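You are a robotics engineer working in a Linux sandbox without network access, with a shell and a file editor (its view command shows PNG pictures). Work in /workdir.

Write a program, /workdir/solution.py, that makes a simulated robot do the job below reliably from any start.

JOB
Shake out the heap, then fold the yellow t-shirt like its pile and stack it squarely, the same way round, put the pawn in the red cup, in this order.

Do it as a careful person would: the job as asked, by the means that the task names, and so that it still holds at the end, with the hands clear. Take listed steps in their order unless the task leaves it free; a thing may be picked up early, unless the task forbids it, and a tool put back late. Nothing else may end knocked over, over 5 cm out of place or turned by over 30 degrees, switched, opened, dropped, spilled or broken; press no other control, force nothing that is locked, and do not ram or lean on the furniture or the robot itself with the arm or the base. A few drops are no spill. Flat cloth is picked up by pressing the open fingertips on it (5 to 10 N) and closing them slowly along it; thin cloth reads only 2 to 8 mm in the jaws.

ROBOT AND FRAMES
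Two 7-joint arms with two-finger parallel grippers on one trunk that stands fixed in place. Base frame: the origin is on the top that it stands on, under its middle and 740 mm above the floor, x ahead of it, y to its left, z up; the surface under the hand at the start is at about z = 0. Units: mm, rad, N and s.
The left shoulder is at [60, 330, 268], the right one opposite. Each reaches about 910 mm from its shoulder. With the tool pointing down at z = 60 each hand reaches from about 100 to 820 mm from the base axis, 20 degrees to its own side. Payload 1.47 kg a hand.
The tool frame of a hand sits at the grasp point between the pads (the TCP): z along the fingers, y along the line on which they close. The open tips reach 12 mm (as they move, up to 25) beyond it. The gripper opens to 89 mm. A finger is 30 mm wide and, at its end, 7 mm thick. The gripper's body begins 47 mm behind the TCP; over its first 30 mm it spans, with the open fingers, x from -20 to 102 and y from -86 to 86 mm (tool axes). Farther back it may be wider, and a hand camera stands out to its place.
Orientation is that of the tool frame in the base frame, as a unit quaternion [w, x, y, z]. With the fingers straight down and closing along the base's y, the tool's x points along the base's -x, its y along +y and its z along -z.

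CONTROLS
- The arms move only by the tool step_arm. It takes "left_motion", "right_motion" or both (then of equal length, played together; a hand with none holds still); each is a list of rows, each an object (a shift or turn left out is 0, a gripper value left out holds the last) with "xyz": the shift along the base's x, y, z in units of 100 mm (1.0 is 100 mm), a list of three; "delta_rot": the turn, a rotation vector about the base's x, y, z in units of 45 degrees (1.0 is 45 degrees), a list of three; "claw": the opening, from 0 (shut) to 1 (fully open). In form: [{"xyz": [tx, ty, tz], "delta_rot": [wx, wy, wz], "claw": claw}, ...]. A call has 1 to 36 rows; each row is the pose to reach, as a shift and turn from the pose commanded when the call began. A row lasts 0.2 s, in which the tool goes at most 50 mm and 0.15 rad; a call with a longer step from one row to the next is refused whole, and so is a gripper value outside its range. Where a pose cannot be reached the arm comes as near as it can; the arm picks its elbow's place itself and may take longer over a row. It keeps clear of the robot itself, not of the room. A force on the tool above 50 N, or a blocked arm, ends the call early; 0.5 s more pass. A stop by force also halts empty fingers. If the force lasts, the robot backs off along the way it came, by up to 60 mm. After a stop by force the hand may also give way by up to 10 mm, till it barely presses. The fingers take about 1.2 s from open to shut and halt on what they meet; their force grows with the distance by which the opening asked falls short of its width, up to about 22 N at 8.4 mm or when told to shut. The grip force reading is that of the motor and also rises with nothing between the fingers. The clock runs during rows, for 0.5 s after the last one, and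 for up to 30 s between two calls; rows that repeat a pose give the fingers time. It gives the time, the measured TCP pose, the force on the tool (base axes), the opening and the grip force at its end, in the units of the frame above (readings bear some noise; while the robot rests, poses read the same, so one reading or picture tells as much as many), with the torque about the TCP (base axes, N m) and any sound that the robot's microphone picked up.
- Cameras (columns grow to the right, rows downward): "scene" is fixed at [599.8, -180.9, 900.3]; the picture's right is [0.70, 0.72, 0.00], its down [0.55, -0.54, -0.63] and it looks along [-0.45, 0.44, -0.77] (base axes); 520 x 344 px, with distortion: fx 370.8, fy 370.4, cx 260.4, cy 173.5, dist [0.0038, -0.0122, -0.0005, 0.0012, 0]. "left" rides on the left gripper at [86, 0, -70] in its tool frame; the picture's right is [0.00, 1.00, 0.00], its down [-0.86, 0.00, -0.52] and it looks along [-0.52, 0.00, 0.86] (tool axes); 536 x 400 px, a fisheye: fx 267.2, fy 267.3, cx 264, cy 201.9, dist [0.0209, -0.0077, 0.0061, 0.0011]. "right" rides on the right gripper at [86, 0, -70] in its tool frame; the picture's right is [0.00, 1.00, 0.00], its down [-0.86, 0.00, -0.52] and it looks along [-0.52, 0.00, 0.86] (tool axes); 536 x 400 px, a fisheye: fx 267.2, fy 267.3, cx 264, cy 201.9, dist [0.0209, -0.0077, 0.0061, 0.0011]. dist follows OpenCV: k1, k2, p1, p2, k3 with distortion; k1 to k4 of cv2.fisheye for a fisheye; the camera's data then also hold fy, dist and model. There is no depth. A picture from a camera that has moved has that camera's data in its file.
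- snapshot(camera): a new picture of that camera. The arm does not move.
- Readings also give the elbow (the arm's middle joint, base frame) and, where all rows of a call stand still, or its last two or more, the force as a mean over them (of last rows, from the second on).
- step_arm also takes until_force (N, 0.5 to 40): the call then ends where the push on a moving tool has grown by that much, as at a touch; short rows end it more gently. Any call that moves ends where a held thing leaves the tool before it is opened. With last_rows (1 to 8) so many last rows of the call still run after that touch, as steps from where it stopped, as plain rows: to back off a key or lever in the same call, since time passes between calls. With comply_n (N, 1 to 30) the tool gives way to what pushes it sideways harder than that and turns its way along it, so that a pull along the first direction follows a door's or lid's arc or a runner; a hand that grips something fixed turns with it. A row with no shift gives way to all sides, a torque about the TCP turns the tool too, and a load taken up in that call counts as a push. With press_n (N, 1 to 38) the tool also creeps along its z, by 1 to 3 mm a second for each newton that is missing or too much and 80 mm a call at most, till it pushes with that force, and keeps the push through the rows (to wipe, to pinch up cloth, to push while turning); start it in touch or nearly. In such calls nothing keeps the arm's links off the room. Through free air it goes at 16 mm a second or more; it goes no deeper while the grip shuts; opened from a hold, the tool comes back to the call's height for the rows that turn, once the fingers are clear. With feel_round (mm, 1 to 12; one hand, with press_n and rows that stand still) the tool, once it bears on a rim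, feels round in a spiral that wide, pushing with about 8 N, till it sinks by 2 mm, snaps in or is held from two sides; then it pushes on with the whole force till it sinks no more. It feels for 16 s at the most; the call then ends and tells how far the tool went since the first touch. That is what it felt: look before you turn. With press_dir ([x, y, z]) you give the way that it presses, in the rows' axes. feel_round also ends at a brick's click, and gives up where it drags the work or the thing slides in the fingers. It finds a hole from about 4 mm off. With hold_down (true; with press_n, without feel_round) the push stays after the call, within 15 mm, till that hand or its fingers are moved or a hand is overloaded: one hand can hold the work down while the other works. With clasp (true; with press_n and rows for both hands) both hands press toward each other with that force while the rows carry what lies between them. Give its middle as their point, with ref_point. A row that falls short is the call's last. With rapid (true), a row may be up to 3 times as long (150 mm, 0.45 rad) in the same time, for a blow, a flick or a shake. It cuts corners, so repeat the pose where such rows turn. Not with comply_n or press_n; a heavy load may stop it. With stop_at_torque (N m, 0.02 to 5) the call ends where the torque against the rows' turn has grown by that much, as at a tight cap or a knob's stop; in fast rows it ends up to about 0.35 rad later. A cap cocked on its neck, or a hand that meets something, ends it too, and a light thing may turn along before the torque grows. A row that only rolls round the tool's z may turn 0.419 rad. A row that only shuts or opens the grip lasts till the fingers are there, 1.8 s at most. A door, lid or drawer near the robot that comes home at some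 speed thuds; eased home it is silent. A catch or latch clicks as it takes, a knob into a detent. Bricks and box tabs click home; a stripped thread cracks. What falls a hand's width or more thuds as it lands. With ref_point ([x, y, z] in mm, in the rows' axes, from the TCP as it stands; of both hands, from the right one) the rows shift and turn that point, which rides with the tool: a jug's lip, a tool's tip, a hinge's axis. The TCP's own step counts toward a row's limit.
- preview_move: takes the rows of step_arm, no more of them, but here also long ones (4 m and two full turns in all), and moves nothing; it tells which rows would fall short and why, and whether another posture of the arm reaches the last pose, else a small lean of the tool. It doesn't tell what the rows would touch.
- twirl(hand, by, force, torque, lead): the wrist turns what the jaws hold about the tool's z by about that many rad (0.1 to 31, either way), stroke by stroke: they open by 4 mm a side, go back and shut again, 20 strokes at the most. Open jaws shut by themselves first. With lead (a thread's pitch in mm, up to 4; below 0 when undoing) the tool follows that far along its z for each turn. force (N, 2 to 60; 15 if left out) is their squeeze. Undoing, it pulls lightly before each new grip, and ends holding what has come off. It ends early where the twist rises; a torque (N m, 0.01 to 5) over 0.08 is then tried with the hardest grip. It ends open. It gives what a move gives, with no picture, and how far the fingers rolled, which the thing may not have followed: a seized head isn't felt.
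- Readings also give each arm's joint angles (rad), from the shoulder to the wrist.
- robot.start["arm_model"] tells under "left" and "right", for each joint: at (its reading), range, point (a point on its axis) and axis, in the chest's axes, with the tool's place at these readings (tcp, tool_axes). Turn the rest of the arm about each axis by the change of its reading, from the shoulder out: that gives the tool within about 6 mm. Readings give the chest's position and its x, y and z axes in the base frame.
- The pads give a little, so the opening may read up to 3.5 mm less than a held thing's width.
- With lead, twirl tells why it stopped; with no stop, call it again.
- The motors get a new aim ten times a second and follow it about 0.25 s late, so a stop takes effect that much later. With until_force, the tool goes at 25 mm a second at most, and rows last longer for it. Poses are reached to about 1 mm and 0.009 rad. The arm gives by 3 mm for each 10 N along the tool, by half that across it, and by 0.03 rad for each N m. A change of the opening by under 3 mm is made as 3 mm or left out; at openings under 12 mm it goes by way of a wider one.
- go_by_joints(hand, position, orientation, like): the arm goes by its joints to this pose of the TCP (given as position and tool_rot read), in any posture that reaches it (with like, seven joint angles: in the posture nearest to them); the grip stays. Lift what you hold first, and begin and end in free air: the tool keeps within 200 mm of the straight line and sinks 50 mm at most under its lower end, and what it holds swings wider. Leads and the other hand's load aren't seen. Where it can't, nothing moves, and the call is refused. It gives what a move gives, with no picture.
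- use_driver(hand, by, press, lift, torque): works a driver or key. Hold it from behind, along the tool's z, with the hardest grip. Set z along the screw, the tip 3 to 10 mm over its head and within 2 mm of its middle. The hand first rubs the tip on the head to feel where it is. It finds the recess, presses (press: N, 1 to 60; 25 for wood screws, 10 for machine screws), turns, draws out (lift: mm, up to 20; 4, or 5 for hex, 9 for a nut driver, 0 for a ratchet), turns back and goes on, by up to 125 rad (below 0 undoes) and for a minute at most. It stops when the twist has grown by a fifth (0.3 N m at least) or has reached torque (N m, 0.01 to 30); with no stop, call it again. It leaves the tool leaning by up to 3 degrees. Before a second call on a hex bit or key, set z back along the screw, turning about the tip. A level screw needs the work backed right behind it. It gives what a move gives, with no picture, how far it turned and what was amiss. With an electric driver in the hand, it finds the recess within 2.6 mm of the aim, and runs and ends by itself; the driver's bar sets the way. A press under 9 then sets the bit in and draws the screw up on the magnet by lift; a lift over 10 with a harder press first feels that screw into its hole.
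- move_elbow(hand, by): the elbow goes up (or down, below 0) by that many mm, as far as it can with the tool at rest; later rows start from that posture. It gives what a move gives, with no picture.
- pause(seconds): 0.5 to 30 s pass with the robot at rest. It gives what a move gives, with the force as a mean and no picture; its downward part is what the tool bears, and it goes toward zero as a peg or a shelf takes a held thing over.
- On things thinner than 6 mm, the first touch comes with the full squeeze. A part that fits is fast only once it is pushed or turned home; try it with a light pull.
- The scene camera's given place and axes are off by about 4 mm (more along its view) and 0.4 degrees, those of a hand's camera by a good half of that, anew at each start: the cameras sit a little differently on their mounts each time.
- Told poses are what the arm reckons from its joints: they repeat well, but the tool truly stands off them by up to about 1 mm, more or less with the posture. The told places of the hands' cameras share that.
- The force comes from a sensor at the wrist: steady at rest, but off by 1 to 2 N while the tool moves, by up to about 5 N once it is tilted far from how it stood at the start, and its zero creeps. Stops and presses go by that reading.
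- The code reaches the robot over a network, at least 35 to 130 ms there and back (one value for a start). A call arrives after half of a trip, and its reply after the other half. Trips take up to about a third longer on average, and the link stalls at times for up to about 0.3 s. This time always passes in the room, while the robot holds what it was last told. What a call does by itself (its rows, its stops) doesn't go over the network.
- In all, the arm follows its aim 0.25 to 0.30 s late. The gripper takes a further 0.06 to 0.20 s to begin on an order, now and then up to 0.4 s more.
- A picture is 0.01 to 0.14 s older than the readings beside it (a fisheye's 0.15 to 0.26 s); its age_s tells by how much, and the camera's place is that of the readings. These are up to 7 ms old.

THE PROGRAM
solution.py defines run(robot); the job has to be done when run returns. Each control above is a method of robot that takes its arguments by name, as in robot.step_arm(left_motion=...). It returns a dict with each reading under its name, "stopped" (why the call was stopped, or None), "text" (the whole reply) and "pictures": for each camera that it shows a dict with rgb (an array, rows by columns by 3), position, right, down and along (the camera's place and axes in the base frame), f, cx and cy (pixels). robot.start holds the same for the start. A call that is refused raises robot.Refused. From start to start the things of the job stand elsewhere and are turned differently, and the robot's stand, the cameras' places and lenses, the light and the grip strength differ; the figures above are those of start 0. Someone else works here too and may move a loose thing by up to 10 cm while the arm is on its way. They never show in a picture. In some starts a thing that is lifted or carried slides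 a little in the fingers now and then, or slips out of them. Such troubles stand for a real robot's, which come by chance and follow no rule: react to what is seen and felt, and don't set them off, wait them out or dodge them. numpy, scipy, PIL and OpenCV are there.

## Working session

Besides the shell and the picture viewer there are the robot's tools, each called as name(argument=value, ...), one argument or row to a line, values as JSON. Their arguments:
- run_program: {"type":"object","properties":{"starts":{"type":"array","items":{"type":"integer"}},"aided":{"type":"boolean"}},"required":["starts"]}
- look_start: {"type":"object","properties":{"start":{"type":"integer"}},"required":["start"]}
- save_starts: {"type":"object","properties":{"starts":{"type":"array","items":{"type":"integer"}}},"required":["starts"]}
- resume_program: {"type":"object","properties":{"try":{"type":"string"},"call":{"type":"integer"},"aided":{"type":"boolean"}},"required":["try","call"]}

Start 0 reads:
time_s: 0.0
left_position: [66.2, 623.8, 341.1]
left_tool_rot: [0.0, 0.0, 1.0, 0.0]
left_contact_force: [0.0, 0.0, 0.0]
left_wrist_torque: [0.0, 0.0, 0.0]
left_opening: 88.7
left_gripper_force: 0.1
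left_joint angles: [-1.443, -0.63, -0.075, 2.272, -0.044, 1.497, 1.642]
left_elbow: [40.0, 201.0, 536.1]
right_position: [390.0, 39.7, 317.5]
right_tool_rot: [0.0, 0.002, 1.0, 0.001]
right_contact_force: [0.0, 0.0, 0.0]
right_wrist_torque: [0.0, 0.0, 0.0]
right_opening: 88.7
right_gripper_force: 0.0
right_joint angles: [0.761, 0.054, 0.084, 1.721, -0.003, 1.365, -2.295]
right_elbow: [106.1, -279.9, 557.8]
chest position: [0.1, 0.0, 268.0]
chest axes: [[1.0, -0.0002, 0.0], [0.0002, 1.0, 0.0], [0.0, 0.0, 1.0]]
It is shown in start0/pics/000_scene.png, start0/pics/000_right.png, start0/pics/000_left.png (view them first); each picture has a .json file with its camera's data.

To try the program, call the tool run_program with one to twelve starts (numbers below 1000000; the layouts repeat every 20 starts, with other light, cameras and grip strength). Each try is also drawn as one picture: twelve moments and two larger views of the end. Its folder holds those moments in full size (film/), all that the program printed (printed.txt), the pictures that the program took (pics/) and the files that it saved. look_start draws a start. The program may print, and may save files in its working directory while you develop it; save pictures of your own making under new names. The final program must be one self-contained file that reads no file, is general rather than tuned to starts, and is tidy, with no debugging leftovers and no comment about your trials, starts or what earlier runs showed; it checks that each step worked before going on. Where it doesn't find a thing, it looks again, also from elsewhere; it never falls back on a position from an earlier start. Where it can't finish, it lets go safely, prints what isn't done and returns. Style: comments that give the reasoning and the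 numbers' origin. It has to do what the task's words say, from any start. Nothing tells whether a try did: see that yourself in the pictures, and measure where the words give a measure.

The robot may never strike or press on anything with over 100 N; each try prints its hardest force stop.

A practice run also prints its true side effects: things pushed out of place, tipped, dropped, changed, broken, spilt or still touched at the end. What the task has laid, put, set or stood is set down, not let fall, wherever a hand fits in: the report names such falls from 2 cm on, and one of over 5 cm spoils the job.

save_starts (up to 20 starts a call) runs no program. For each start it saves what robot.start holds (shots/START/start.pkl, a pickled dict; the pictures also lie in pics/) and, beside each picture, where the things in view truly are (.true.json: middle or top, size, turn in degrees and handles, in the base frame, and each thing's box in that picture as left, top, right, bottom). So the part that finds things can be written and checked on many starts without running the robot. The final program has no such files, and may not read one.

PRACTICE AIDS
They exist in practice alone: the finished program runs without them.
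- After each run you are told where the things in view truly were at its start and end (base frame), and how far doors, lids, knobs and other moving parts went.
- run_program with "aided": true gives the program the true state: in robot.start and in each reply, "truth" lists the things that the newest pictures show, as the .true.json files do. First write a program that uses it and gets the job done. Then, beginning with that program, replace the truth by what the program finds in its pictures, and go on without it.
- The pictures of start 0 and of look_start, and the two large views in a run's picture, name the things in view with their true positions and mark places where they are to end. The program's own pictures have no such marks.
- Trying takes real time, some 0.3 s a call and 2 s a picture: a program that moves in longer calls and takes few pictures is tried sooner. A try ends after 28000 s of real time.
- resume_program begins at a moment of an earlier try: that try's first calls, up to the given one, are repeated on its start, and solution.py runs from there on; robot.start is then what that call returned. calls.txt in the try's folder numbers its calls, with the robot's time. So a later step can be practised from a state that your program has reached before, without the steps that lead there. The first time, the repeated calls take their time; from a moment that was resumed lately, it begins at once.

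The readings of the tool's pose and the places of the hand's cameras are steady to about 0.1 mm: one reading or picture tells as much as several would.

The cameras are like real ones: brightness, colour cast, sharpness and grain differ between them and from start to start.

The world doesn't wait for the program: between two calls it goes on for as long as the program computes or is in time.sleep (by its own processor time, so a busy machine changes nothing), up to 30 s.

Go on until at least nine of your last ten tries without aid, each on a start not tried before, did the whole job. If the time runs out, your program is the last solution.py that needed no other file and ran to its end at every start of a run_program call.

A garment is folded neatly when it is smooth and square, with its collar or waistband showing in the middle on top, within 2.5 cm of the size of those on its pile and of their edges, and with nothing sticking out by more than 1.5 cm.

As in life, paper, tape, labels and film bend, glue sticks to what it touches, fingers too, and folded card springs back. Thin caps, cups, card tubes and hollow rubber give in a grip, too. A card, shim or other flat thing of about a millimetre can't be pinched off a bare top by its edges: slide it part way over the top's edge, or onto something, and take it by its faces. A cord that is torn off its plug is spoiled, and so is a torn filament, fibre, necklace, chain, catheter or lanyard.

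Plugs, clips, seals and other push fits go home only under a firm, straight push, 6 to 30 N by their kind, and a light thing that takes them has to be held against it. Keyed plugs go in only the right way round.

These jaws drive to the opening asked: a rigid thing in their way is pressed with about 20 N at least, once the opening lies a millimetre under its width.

```bash
cd /workdir; ls -laR . | head -100; nproc; free -g; python3 -V; pip list 2>/dev/null
```

```text
.:
total 16
drwxr-xr-x  4 agent agent 4096 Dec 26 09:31 .
drwxr-xr-x 22 root  root  4096 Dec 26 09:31 ..
drwxr-xr-x  2 agent agent 4096 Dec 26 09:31 pics
drwxr-xr-x  3 agent agent 4096 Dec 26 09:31 start0

./pics:
total 8
drwxr-xr-x 2 agent agent 4096 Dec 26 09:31 .
drwxr-xr-x 4 agent agent 4096 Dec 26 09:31 ..

./start0:
total 12
drwxr-xr-x 3 agent agent 4096 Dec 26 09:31 .
drwxr-xr-x 4 agent agent 4096 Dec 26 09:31 ..
drwxr-xr-x 2 agent agent 4096 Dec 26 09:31 pics

./start0/pics:
total 744
drwxr-xr-x 2 agent agent   4096 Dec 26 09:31 .
drwxr-xr-x 3 agent agent   4096 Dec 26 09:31 ..
-rw-r--r-- 1 agent agent    269 Jan  1  1970 000_left.json
-rw-r--r-- 1 agent agent 239359 Jan  1  1970 000_left.png
-rw-r--r-- 1 agent agent    263 Jan  1  1970 000_right.json
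-rw-r--r-- 1 agent agent 258486 Jan  1  1970 000_right.png
-rw-r--r-- 1 agent agent    274 Jan  1  1970 000_scene.json
-rw-r--r-- 1 agent agent 234579 Jan  1  1970 000_scene.png
2
               total        used        free      shared  buff/cache   available
Mem:               3           0           3           0           0           3
Swap:              0           0           0
Python 3.13.15
```

View /workdir/start0/pics/000_scene.png

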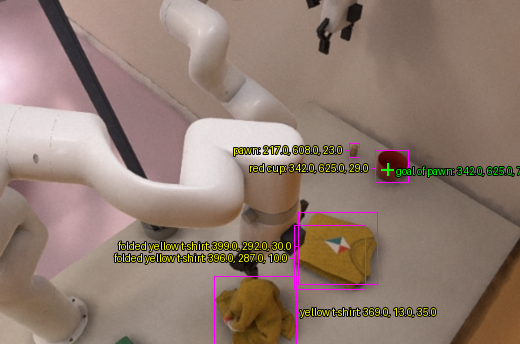

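View /workdir/start0/pics/000_right.png

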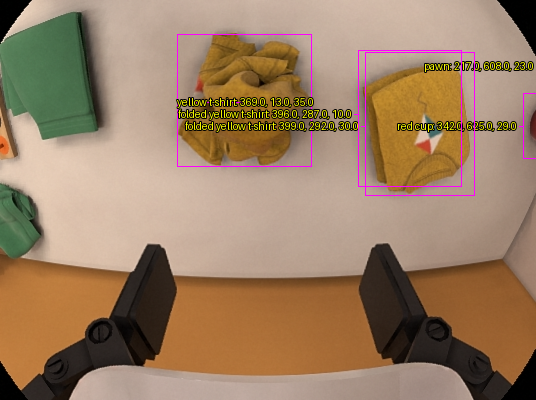

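View /workdir/start0/pics/000_left.png

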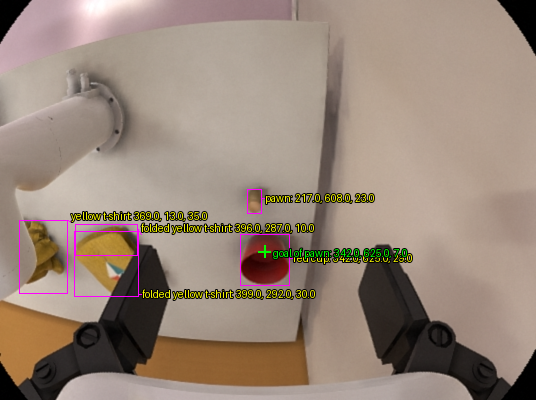

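save_starts(
  starts=[0,1,2,3,4,5,6,7,8,9,10,11,12,13,14,15,16,17,18,19],
)

```text
shots/0: start.pkl, pics/000_scene.true.json, pics/000_right.true.json, pics/000_left.true.json
shots/1: start.pkl, pics/000_scene.true.json, pics/000_right.true.json, pics/000_left.true.json
shots/2: start.pkl, pics/000_scene.true.json, pics/000_right.true.json, pics/000_left.true.json
shots/3: start.pkl, pics/000_scene.true.json, pics/000_right.true.json, pics/000_left.true.json
shots/4: start.pkl, pics/000_scene.true.json, pics/000_right.true.json, pics/000_left.true.json
shots/5: start.pkl, pics/000_scene.true.json, pics/000_right.true.json, pics/000_left.true.json
shots/6: start.pkl, pics/000_scene.true.json, pics/000_right.true.json, pics/000_left.true.json
shots/7: start.pkl, pics/000_scene.true.json, pics/000_right.true.json, pics/000_left.true.json
shots/8: start.pkl, pics/000_scene.true.json, pics/000_right.true.json, pics/000_left.true.json
shots/9: start.pkl, pics/000_scene.true.json, pics/000_right.true.json, pics/000_left.true.json
shots/10: start.pkl, pics/000_scene.true.json, pics/000_right.true.json, pics/000_left.true.json
shots/11: start.pkl, pics/000_scene.true.json, pics/000_right.true.json, pics/000_left.true.json
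shots/12: start.pkl, pics/000_scene.true.json, pics/000_right.true.json, pics/000_left.true.json
shots/13: start.pkl, pics/000_scene.true.json, pics/000_right.true.json, pics/000_left.true.json
shots/14: start.pkl, pics/000_scene.true.json, pics/000_right.true.json, pics/000_left.true.json
shots/15: start.pkl, pics/000_scene.true.json, pics/000_right.true.json, pics/000_left.true.json
shots/16: start.pkl, pics/000_scene.true.json, pics/000_right.true.json, pics/000_left.true.json
shots/17: start.pkl, pics/000_scene.true.json, pics/000_right.true.json, pics/000_left.true.json
shots/18: start.pkl, pics/000_scene.true.json, pics/000_right.true.json, pics/000_left.true.json
shots/19: start.pkl, pics/000_scene.true.json, pics/000_right.true.json, pics/000_left.true.json
```

```bash
cd /workdir; cat start0/pics/*.json; python3 -c "
import numpy, scipy, cv2, PIL; print(numpy.__version__, scipy.__version__, cv2.__version__, PIL.__version__)
try:
  import matplotlib; print('mpl')
except Exception as e: print(e)
"; which gcc g++ cc clang; python3 -c "help('modules')" 2>/dev/null | head -120
```

```text
{"position": [-19.6, 623.7, 411.0], "right": [-0.0017, 1.0, -0.0006], "down": [0.8559, 0.0017, 0.5171], "along": [0.5171, 0.0004, -0.8559], "f": 267.2, "cx": 264.0, "cy": 201.9, "fy": 267.3, "dist": [0.0209, -0.0077, 0.0061, 0.0011], "model": "fisheye", "age_s": 0.201}{"position": [304.9, 40.8, 387.9], "right": [0.0018, 1.0, 0.0014], "down": [0.856, -0.0023, 0.517], "along": [0.517, 0.0002, -0.856], "f": 267.2, "cx": 264.0, "cy": 201.9, "fy": 267.3, "dist": [0.0209, -0.0077, 0.0061, 0.0011], "model": "fisheye", "age_s": 0.236}{"position": [599.8, -180.9, 900.3], "right": [0.6969, 0.7172, 0.0], "down": [0.5548, -0.5391, -0.6337], "along": [-0.4545, 0.4417, -0.7736], "f": 370.8, "cx":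 260.4, "cy": 173.5, "fy": 370.4, "dist": [0.0038, -0.0122, -0.0005, 0.0012, 0], "model": "radial", "age_s": 0.114}2.3.5 1.16.1 4.12.0 12.3.0
No module named 'matplotlib'

Please wait a moment while I gather a list of all available modules...

OpenGL              _stat               fcntl               readline
PIL                 _statistics         filecmp             reprlib
__future__          _string             fileinput           resource
__hello__           _strptime           fnmatch             rlcompleter
__phello__          _struct             fractions           robot_link
_abc                _suggestions        fsspec              runpy
_aix_support        _symtable           ftplib              sched
_android_support    _sysconfig          functools           scipy
_apple_support      _sysconfigdata__linux_x86_64-linux-gnu gc                  secrets
_ast                _testbuffer         genericpath         select
_asyncio            _testcapi           getopt              selectors
_bisect             _testclinic         getpass             shelve
_blake2             _testclinic_limited gettext             shlex
_bz2                _testexternalinspection glfw                shutil
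_codecs             _testimportmultiple glob                signal
_codecs_cn          _testinternalcapi   graphlib            site
_codecs_hk          _testlimitedcapi    grp                 smtplib
_codecs_iso2022     _testmultiphase     gzip                socket
_codecs_jp          _testsinglephase    hashlib             socketserver
_codecs_kr          _thread             heapq               sqlite3
_codecs_tw          _threading_local    hmac                sre_compile
_collections        _tokenize           html                sre_constants
_collections_abc    _tracemalloc        http                sre_parse
_colorize           _typing             idlelib             ssl
_compat_pickle      _uuid               imaplib             stat
_compression        _warnings           importlib           statistics
_contextvars        _weakref            importlib_resources string
_csv                _weakrefset         inspect             stringprep
_ctypes             _xxtestfuzz         io                  struct
_ctypes_test        _zoneinfo           ipaddress           subprocess
_curses             abc                 itertools           symtable
_curses_panel       absl                json                sys
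_datetime           antigravity         keyword             sysconfig
_dbm                argparse            linecache           syslog
_decimal            array               locale              tabnanny
_elementtree        ast                 logging             tarfile
_functools          asyncio             lzma                tempfile
_gdbm               atexit              mailbox             termios
_hashlib            base64              marshal             test
_heapq              bdb                 math                textwrap
_imp                binascii            mimetypes           this
_interpchannels     bisect              mmap                threading
_interpqueues       builtins            modulefinder        time
_interpreters       bz2                 mujoco              timeit
_io                 cProfile            multiprocessing     tkinter
_ios_support        calendar            netrc               token
_json               cmath               ntpath              tokenize
_locale             cmd                 nturl2path          tomllib
_lsprof             code                numbers             trace
_lzma               codecs              numpy               traceback
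_markupbase         codeop              opcode              tracemalloc
_md5                collections         operator            tty
_multibytecodec     colorsys            optparse            turtle
_multiprocessing    compileall          os                  turtledemo
_opcode             concurrent          pathlib             types
_opcode_metadata    configparser        pdb                 typing
_operator           contextlib          pickle              typing_extensions
_osx_support        contextvars         pickletools         unicodedata
_pickle             copy                pkgutil             unittest
_posixshmem         copyreg             platform            urllib
_posixsubprocess    csv                 plistlib            uuid
_py_abc             ctypes              poplib              venv
_pydatetime         curses              posix               warnings
_pydecimal          cv2                 posixpath           wave
_pyio               dataclasses         pprint              weakref
_pylong             datetime            profile             webbrowser
_pyrepl             dbm                 pstats              wsgiref
_queue              decimal             pty                 xml
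_random             difflib             pwd                 xmlrpc
_sha1               dis                 py_compile          xxlimited
_sha2               doctest             pyclbr              xxlimited_35
_sha3               email               pydoc               xxsubtype
_signal             encodings           pydoc_data          zipapp
_sitebuiltins       ensurepip           pyexpat             zipfile
_socket             enum                queue               zipimport
_sqlite3            errno               quopri              zipp
_sre                etils               random              zlib
_ssl                faulthandler        re                  zoneinfo

Enter any module name to get more help.  Or, type "modules spam" to search
for modules whose name or summary contain the string "spam".
which: no gcc in (/usr/local/sbin:/usr/local/bin:/usr/sbin:/usr/bin:/sbin:/bin)
which: no g++ in (/usr/local/sbin:/usr/local/bin:/usr/sbin:/usr/bin:/sbin:/bin)
which: no cc in (/usr/local/sbin:/usr/local/bin:/usr/sbin:/usr/bin:/sbin:/bin)
which: no clang in (/usr/local/sbin:/usr/local/bin:/usr/sbin:/usr/bin:/sbin:/bin)
```

```bash
cd /workdir; cat shots/0/pics/000_*.true.json; python3 -c "
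import pickle
d=pickle.load(open('shots/0/start.pkl','rb'))
for k,v in d.items():
    if k=='pictures':
        for c,p in v.items(): print(c,{a:(b if a!='rgb' else b.shape) for a,b in p.items()})
    else: print(k,v)
"
```

```text
{"time_s": 0.0, "things": [{"name": "yellow t-shirt", "centre": [369.0, 13.0, 35.0], "corners": [[464.0, 53.0, 2.0], [298.0, 85.0, 7.0], [271.0, -31.0, 3.0], [413.0, -91.0, 4.0]], "top_z": 121.0, "own_corners": [[468.0, 31.0, 2.0], [381.0, 50.0, 2.0], [291.0, 76.0, 6.0], [407.0, -79.0, 1.0]], "lies_open": 0.22, "neck": [273.0, -24.0, 8.0], "box": [19, 220, 67, 293]}, {"name": "pawn", "centre": [217.0, 608.0, 23.0], "size": [24.0, 24.0, 46.0], "yaw": -74.0, "tilt": 0, "foot_top_z": [0.0, 46.0], "box": [247, 189, 261, 213]}, {"name": "red cup", "centre": [342.0, 625.0, 29.0], "size": [92.0, 90.0, 58.0], "yaw": -106.0, "tilt": 0, "foot_top_z": [0.0, 58.0], "box": [240, 234, 289, 285]}, {"name": "folded yellow t-shirt", "centre": [399.0, 292.0, 30.0], "size": [180.0, 199.0, 20.0], "yaw": -66.0, "tilt": 0, "foot_top_z": [20.0, 41.0], "box": [74, 231, 138, 296]}, {"name": "folded yellow t-shirt", "centre": [396.0, 287.0, 10.0], "size": [180.0, 199.0, 20.0], "yaw": -69.0, "tilt": 0, "foot_top_z": [-2.0, 22.0], "box": [75, 224, 137, 255]}]}{"time_s": 0.0, "things": [{"name": "yellow t-shirt", "centre": [369.0, 13.0, 35.0], "corners": [[464.0, 53.0, 2.0], [298.0, 85.0, 7.0], [271.0, -31.0, 3.0], [413.0, -91.0, 4.0]], "top_z": 121.0, "own_corners": [[468.0, 31.0, 2.0], [381.0, 50.0, 2.0], [291.0, 76.0, 6.0], [407.0, -79.0, 1.0]], "lies_open": 0.22, "neck": [273.0, -24.0, 8.0], "box": [177, 34, 311, 166]}, {"name": "pawn", "centre": [217.0, 608.0, 23.0], "size": [24.0, 24.0, 46.0], "yaw": -74.0, "tilt": 0, "foot_top_z": [0.0, 46.0], "box": [541, 52, 560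, 77]}, {"name": "red cup", "centre": [342.0, 625.0, 29.0], "size": [92.0, 90.0, 58.0], "yaw": -106.0, "tilt": 0, "foot_top_z": [0.0, 58.0], "box": [523, 93, 574, 158]}, {"name": "folded yellow t-shirt", "centre": [399.0, 292.0, 30.0], "size": [180.0, 199.0, 20.0], "yaw": -66.0, "tilt": 0, "foot_top_z": [20.0, 41.0], "box": [365, 52, 474, 195]}, {"name": "folded yellow t-shirt", "centre": [396.0, 287.0, 10.0], "size": [180.0, 199.0, 20.0], "yaw": -69.0, "tilt": 0, "foot_top_z": [-2.0, 22.0], "box": [358, 50, 461, 186]}]}{"time_s": 0.0, "things": [{"name": "yellow t-shirt", "centre": [369.0, 13.0, 35.0], "corners": [[464.0, 53.0, 2.0], [298.0, 85.0, 7.0], [271.0, -31.0, 3.0], [413.0, -91.0, 4.0]], "top_z": 121.0, "own_corners": [[468.0, 31.0, 2.0], [381.0, 50.0, 2.0], [291.0, 76.0, 6.0], [407.0, -79.0, 1.0]], "lies_open": 0.22, "neck": [273.0, -24.0, 8.0], "box": [214, 276, 296, 349]}, {"name": "pawn", "centre": [217.0, 608.0, 23.0], "size": [24.0, 24.0, 46.0], "yaw": -74.0, "tilt": 0, "foot_top_z": [0.0, 46.0], "box": [349, 143, 359, 157]}, {"name": "red cup", "centre": [342.0, 625.0, 29.0], "size": [92.0, 90.0, 58.0], "yaw": -106.0, "tilt": 0, "foot_top_z": [0.0, 58.0], "box": [375, 150, 408, 182]}, {"name": "folded yellow t-shirt", "centre": [399.0, 292.0, 30.0], "size": [180.0, 199.0, 20.0], "yaw": -66.0, "tilt": 0, "foot_top_z": [20.0, 41.0], "box": [298, 212, 377, 284]}, {"name": "folded yellow t-shirt", "centre": [396.0, 287.0, 10.0], "size": [180.0, 199.0, 20.0], "yaw": -69.0, "tilt": 0, "foot_top_z": [-2.0, 22.0], "box": [294, 225, 365, 289]}]}stopped None
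text time_s: 0.0
left_position: [66.2, 623.8, 341.1]
left_tool_rot: [0.0, 0.0, 1.0, 0.0]
left_contact_force: [0.0, 0.0, 0.0]
left_wrist_torque: [0.0, 0.0, 0.0]
left_opening: 88.7
left_gripper_force: 0.1
left_joint angles: [-1.443, -0.63, -0.075, 2.272, -0.044, 1.497, 1.642]
left_elbow: [40.0, 201.0, 536.1]
right_position: [390.0, 39.7, 317.5]
right_tool_rot: [0.0, 0.002, 1.0, 0.001]
right_contact_force: [0.0, 0.0, 0.0]
right_wrist_torque: [0.0, 0.0, 0.0]
right_opening: 88.7
right_gripper_force: 0.0
right_joint angles: [0.761, 0.054, 0.084, 1.721, -0.003, 1.365, -2.295]
right_elbow: [106.1, -279.9, 557.8]
chest position: [0.1, 0.0, 268.0]
chest axes: [[1.0, -0.0002, 0.0], [0.0002, 1.0, 0.0], [0.0, 0.0, 1.0]]
time_s 0.0
left_position [66.2, 623.8, 341.1]
left_tool_rot [0.0, 0.0, 1.0, 0.0]
left_contact_force [0.0, 0.0, 0.0]
left_wrist_torque [0.0, 0.0, 0.0]
left_opening 88.7
left_gripper_force 0.1
left_joint angles [-1.443, -0.63, -0.075, 2.272, -0.044, 1.497, 1.642]
left_elbow [40.0, 201.0, 536.1]
right_position [390.0, 39.7, 317.5]
right_tool_rot [0.0, 0.002, 1.0, 0.001]
right_contact_force [0.0, 0.0, 0.0]
right_wrist_torque [0.0, 0.0, 0.0]
right_opening 88.7
right_gripper_force 0.0
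right_joint angles [0.761, 0.054, 0.084, 1.721, -0.003, 1.365, -2.295]
right_elbow [106.1, -279.9, 557.8]
chest position [0.1, 0.0, 268.0]
chest axes [[1.0, -0.0002, 0.0], [0.0002, 1.0, 0.0], [0.0, 0.0, 1.0]]
scene {'position': array([ 599.8, -180.9,  900.3]), 'right': array([0.6969, 0.7172, 0.    ]), 'down': array([ 0.5548, -0.5391, -0.6337]), 'along': array([-0.4545,  0.4417, -0.7736]), 'f': 370.8, 'cx': 260.4, 'cy': 173.5, 'fy': 370.4, 'dist': array([ 0.0038, -0.0122, -0.0005,  0.0012,  0.    ]), 'model': 'radial', 'age_s': 0.114, 'rgb': (344, 520, 3)}
right {'position': array([304.9,  40.8, 387.9]), 'right': array([0.0018, 1.    , 0.0014]), 'down': array([ 0.856 , -0.0023,  0.517 ]), 'along': array([ 5.17e-01,  2.00e-04, -8.56e-01]), 'f': 267.2, 'cx': 264.0, 'cy': 201.9, 'fy': 267.3, 'dist': array([ 0.0209, -0.0077,  0.0061,  0.0011]), 'model': 'fisheye', 'age_s': 0.236, 'rgb': (400, 536, 3)}
left {'position': array([-19.6, 623.7, 411. ]), 'right': array([-1.7e-03,  1.0e+00, -6.0e-04]), 'down': array([0.8559, 0.0017, 0.5171]), 'along': array([ 5.171e-01,  4.000e-04, -8.559e-01]), 'f': 267.2, 'cx': 264.0, 'cy': 201.9, 'fy': 267.3, 'dist': array([ 0.0209, -0.0077,  0.0061,  0.0011]), 'model': 'fisheye', 'age_s': 0.201, 'rgb': (400, 536, 3)}
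arm_model {'left': {'at': [-1.44286, -0.62971, -0.07505, 2.27259, -0.04398, 1.49749, 1.64235], 'range': [[-3.05433, 3.05433], [-2.02458, 2.05949], [-3.05433, 3.05433], [-0.05236, 3.15905], [-3.05433, 3.05433], [-1.65806, 3.10669], [-3.05433, 3.05433]], 'point': [[60.0, 330.0, 0.0], [60.0, 330.0, 0.0], [38.0, 158.9, 236.8], [39.5, 201.3, 267.7], [60.5, 548.0, 319.8], [60.5, 548.0, 319.8], [65.9, 623.8, 222.8]], 'axis': [[0.0, 0.0, -1.0], [-0.9918, 0.1275, 0.0], [0.0751, 0.5841, -0.8082], [-0.9968, 0.0671, -0.0441], [-0.0702, -0.9948, 0.0733], [-0.9975, 0.0704, -0.0002], [-0.0002, 0.0001, 1.0]], 'slides': [False, False, False, False, False, False, False], 'tcp': [65.9, 623.8, 73.0], 'tool_axes': [[-1.0, -0.0011, -0.0002], [-0.0011, 1.0, -0.0001], [0.0002, -0.0001, -1.0]]}, 'right': {'at': [0.76009, 0.05376, 0.08412, 1.72142, -0.00367, 1.36555, -2.29424], 'range': [[-3.05433, 3.05433], [-2.02458, 2.05949], [-3.05433, 3.05433], [-0.05236, 3.15905], [-3.05433, 3.05433], [-1.65806, 3.10669], [-3.05433, 3.05433]], 'point': [[60.0, -330.0, 0.0], [60.0, -330.0, 0.0], [71.4, -319.1, 292.6], [106.2, -280.0, 289.8], [339.5, -17.6, 296.2], [339.5, -17.6, 296.2], [390.0, 39.4, 199.3]], 'axis': [[0.0, 0.0, 1.0], [-0.689, 0.7247, 0.0], [0.039, 0.0371, 0.9986], [-0.7474, 0.6644, 0.0045], [0.6499, 0.7324, -0.2028], [-0.7479, 0.6639, 0.001], [0.0, 0.0015, -1.0]], 'slides': [False, False, False, False, False, False, False], 'tcp': [390.0, 39.6, 49.5], 'tool_axes': [[-1.0, 0.0025, 0.0], [0.0025, 1.0, 0.0015], [0.0, 0.0015, -1.0]]}}
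```

```bash
cd /workdir; mkdir -p tools view; cat > tools/sheet.py <<'E'
import sys,cv2,numpy as np
def sheet(files,out,cols=4,scale=1.0,labels=None):
    ims=[]
    for i,f in enumerate(files):
        im=cv2.imread(f) if isinstance(f,str) else f.copy()
        im=cv2.resize(im,None,fx=scale,fy=scale,interpolation=cv2.INTER_AREA if scale<1 else cv2.INTER_CUBIC)
        lab=labels[i] if labels else (f[-28:] if isinstance(f,str) else str(i))
        cv2.putText(im,lab,(4,14),0,0.45,(0,0,0),3);cv2.putText(im,lab,(4,14),0,0.45,(255,255,255),1)
        ims.append(im)
    h=max(i.shape[0] for i in ims);w=max(i.shape[1] for i in ims)
    rows=(len(ims)+cols-1)//cols
    S=np.zeros((rows*h,cols*w,3),np.uint8)
    for k,i in enumerate(ims):
        r,c=divmod(k,cols);S[r*h:r*h+i.shape[0],c*w:c*w+i.shape[1]]=i
    cv2.imwrite(out,S)
if __name__=='__main__':
    sheet(sys.argv[4:],sys.argv[1],int(sys.argv[2]),float(sys.argv[3]))
E
python3 tools/sheet.py view/a.png 4 0.9 $(for i in $(seq 0 19); do echo shots/$i/pics/000_scene.png; done)
python3 tools/sheet.py view/b.png 4 0.9 $(for i in $(seq 0 19); do echo shots/$i/pics/000_right.png; done)
```

```text
(no output)
```

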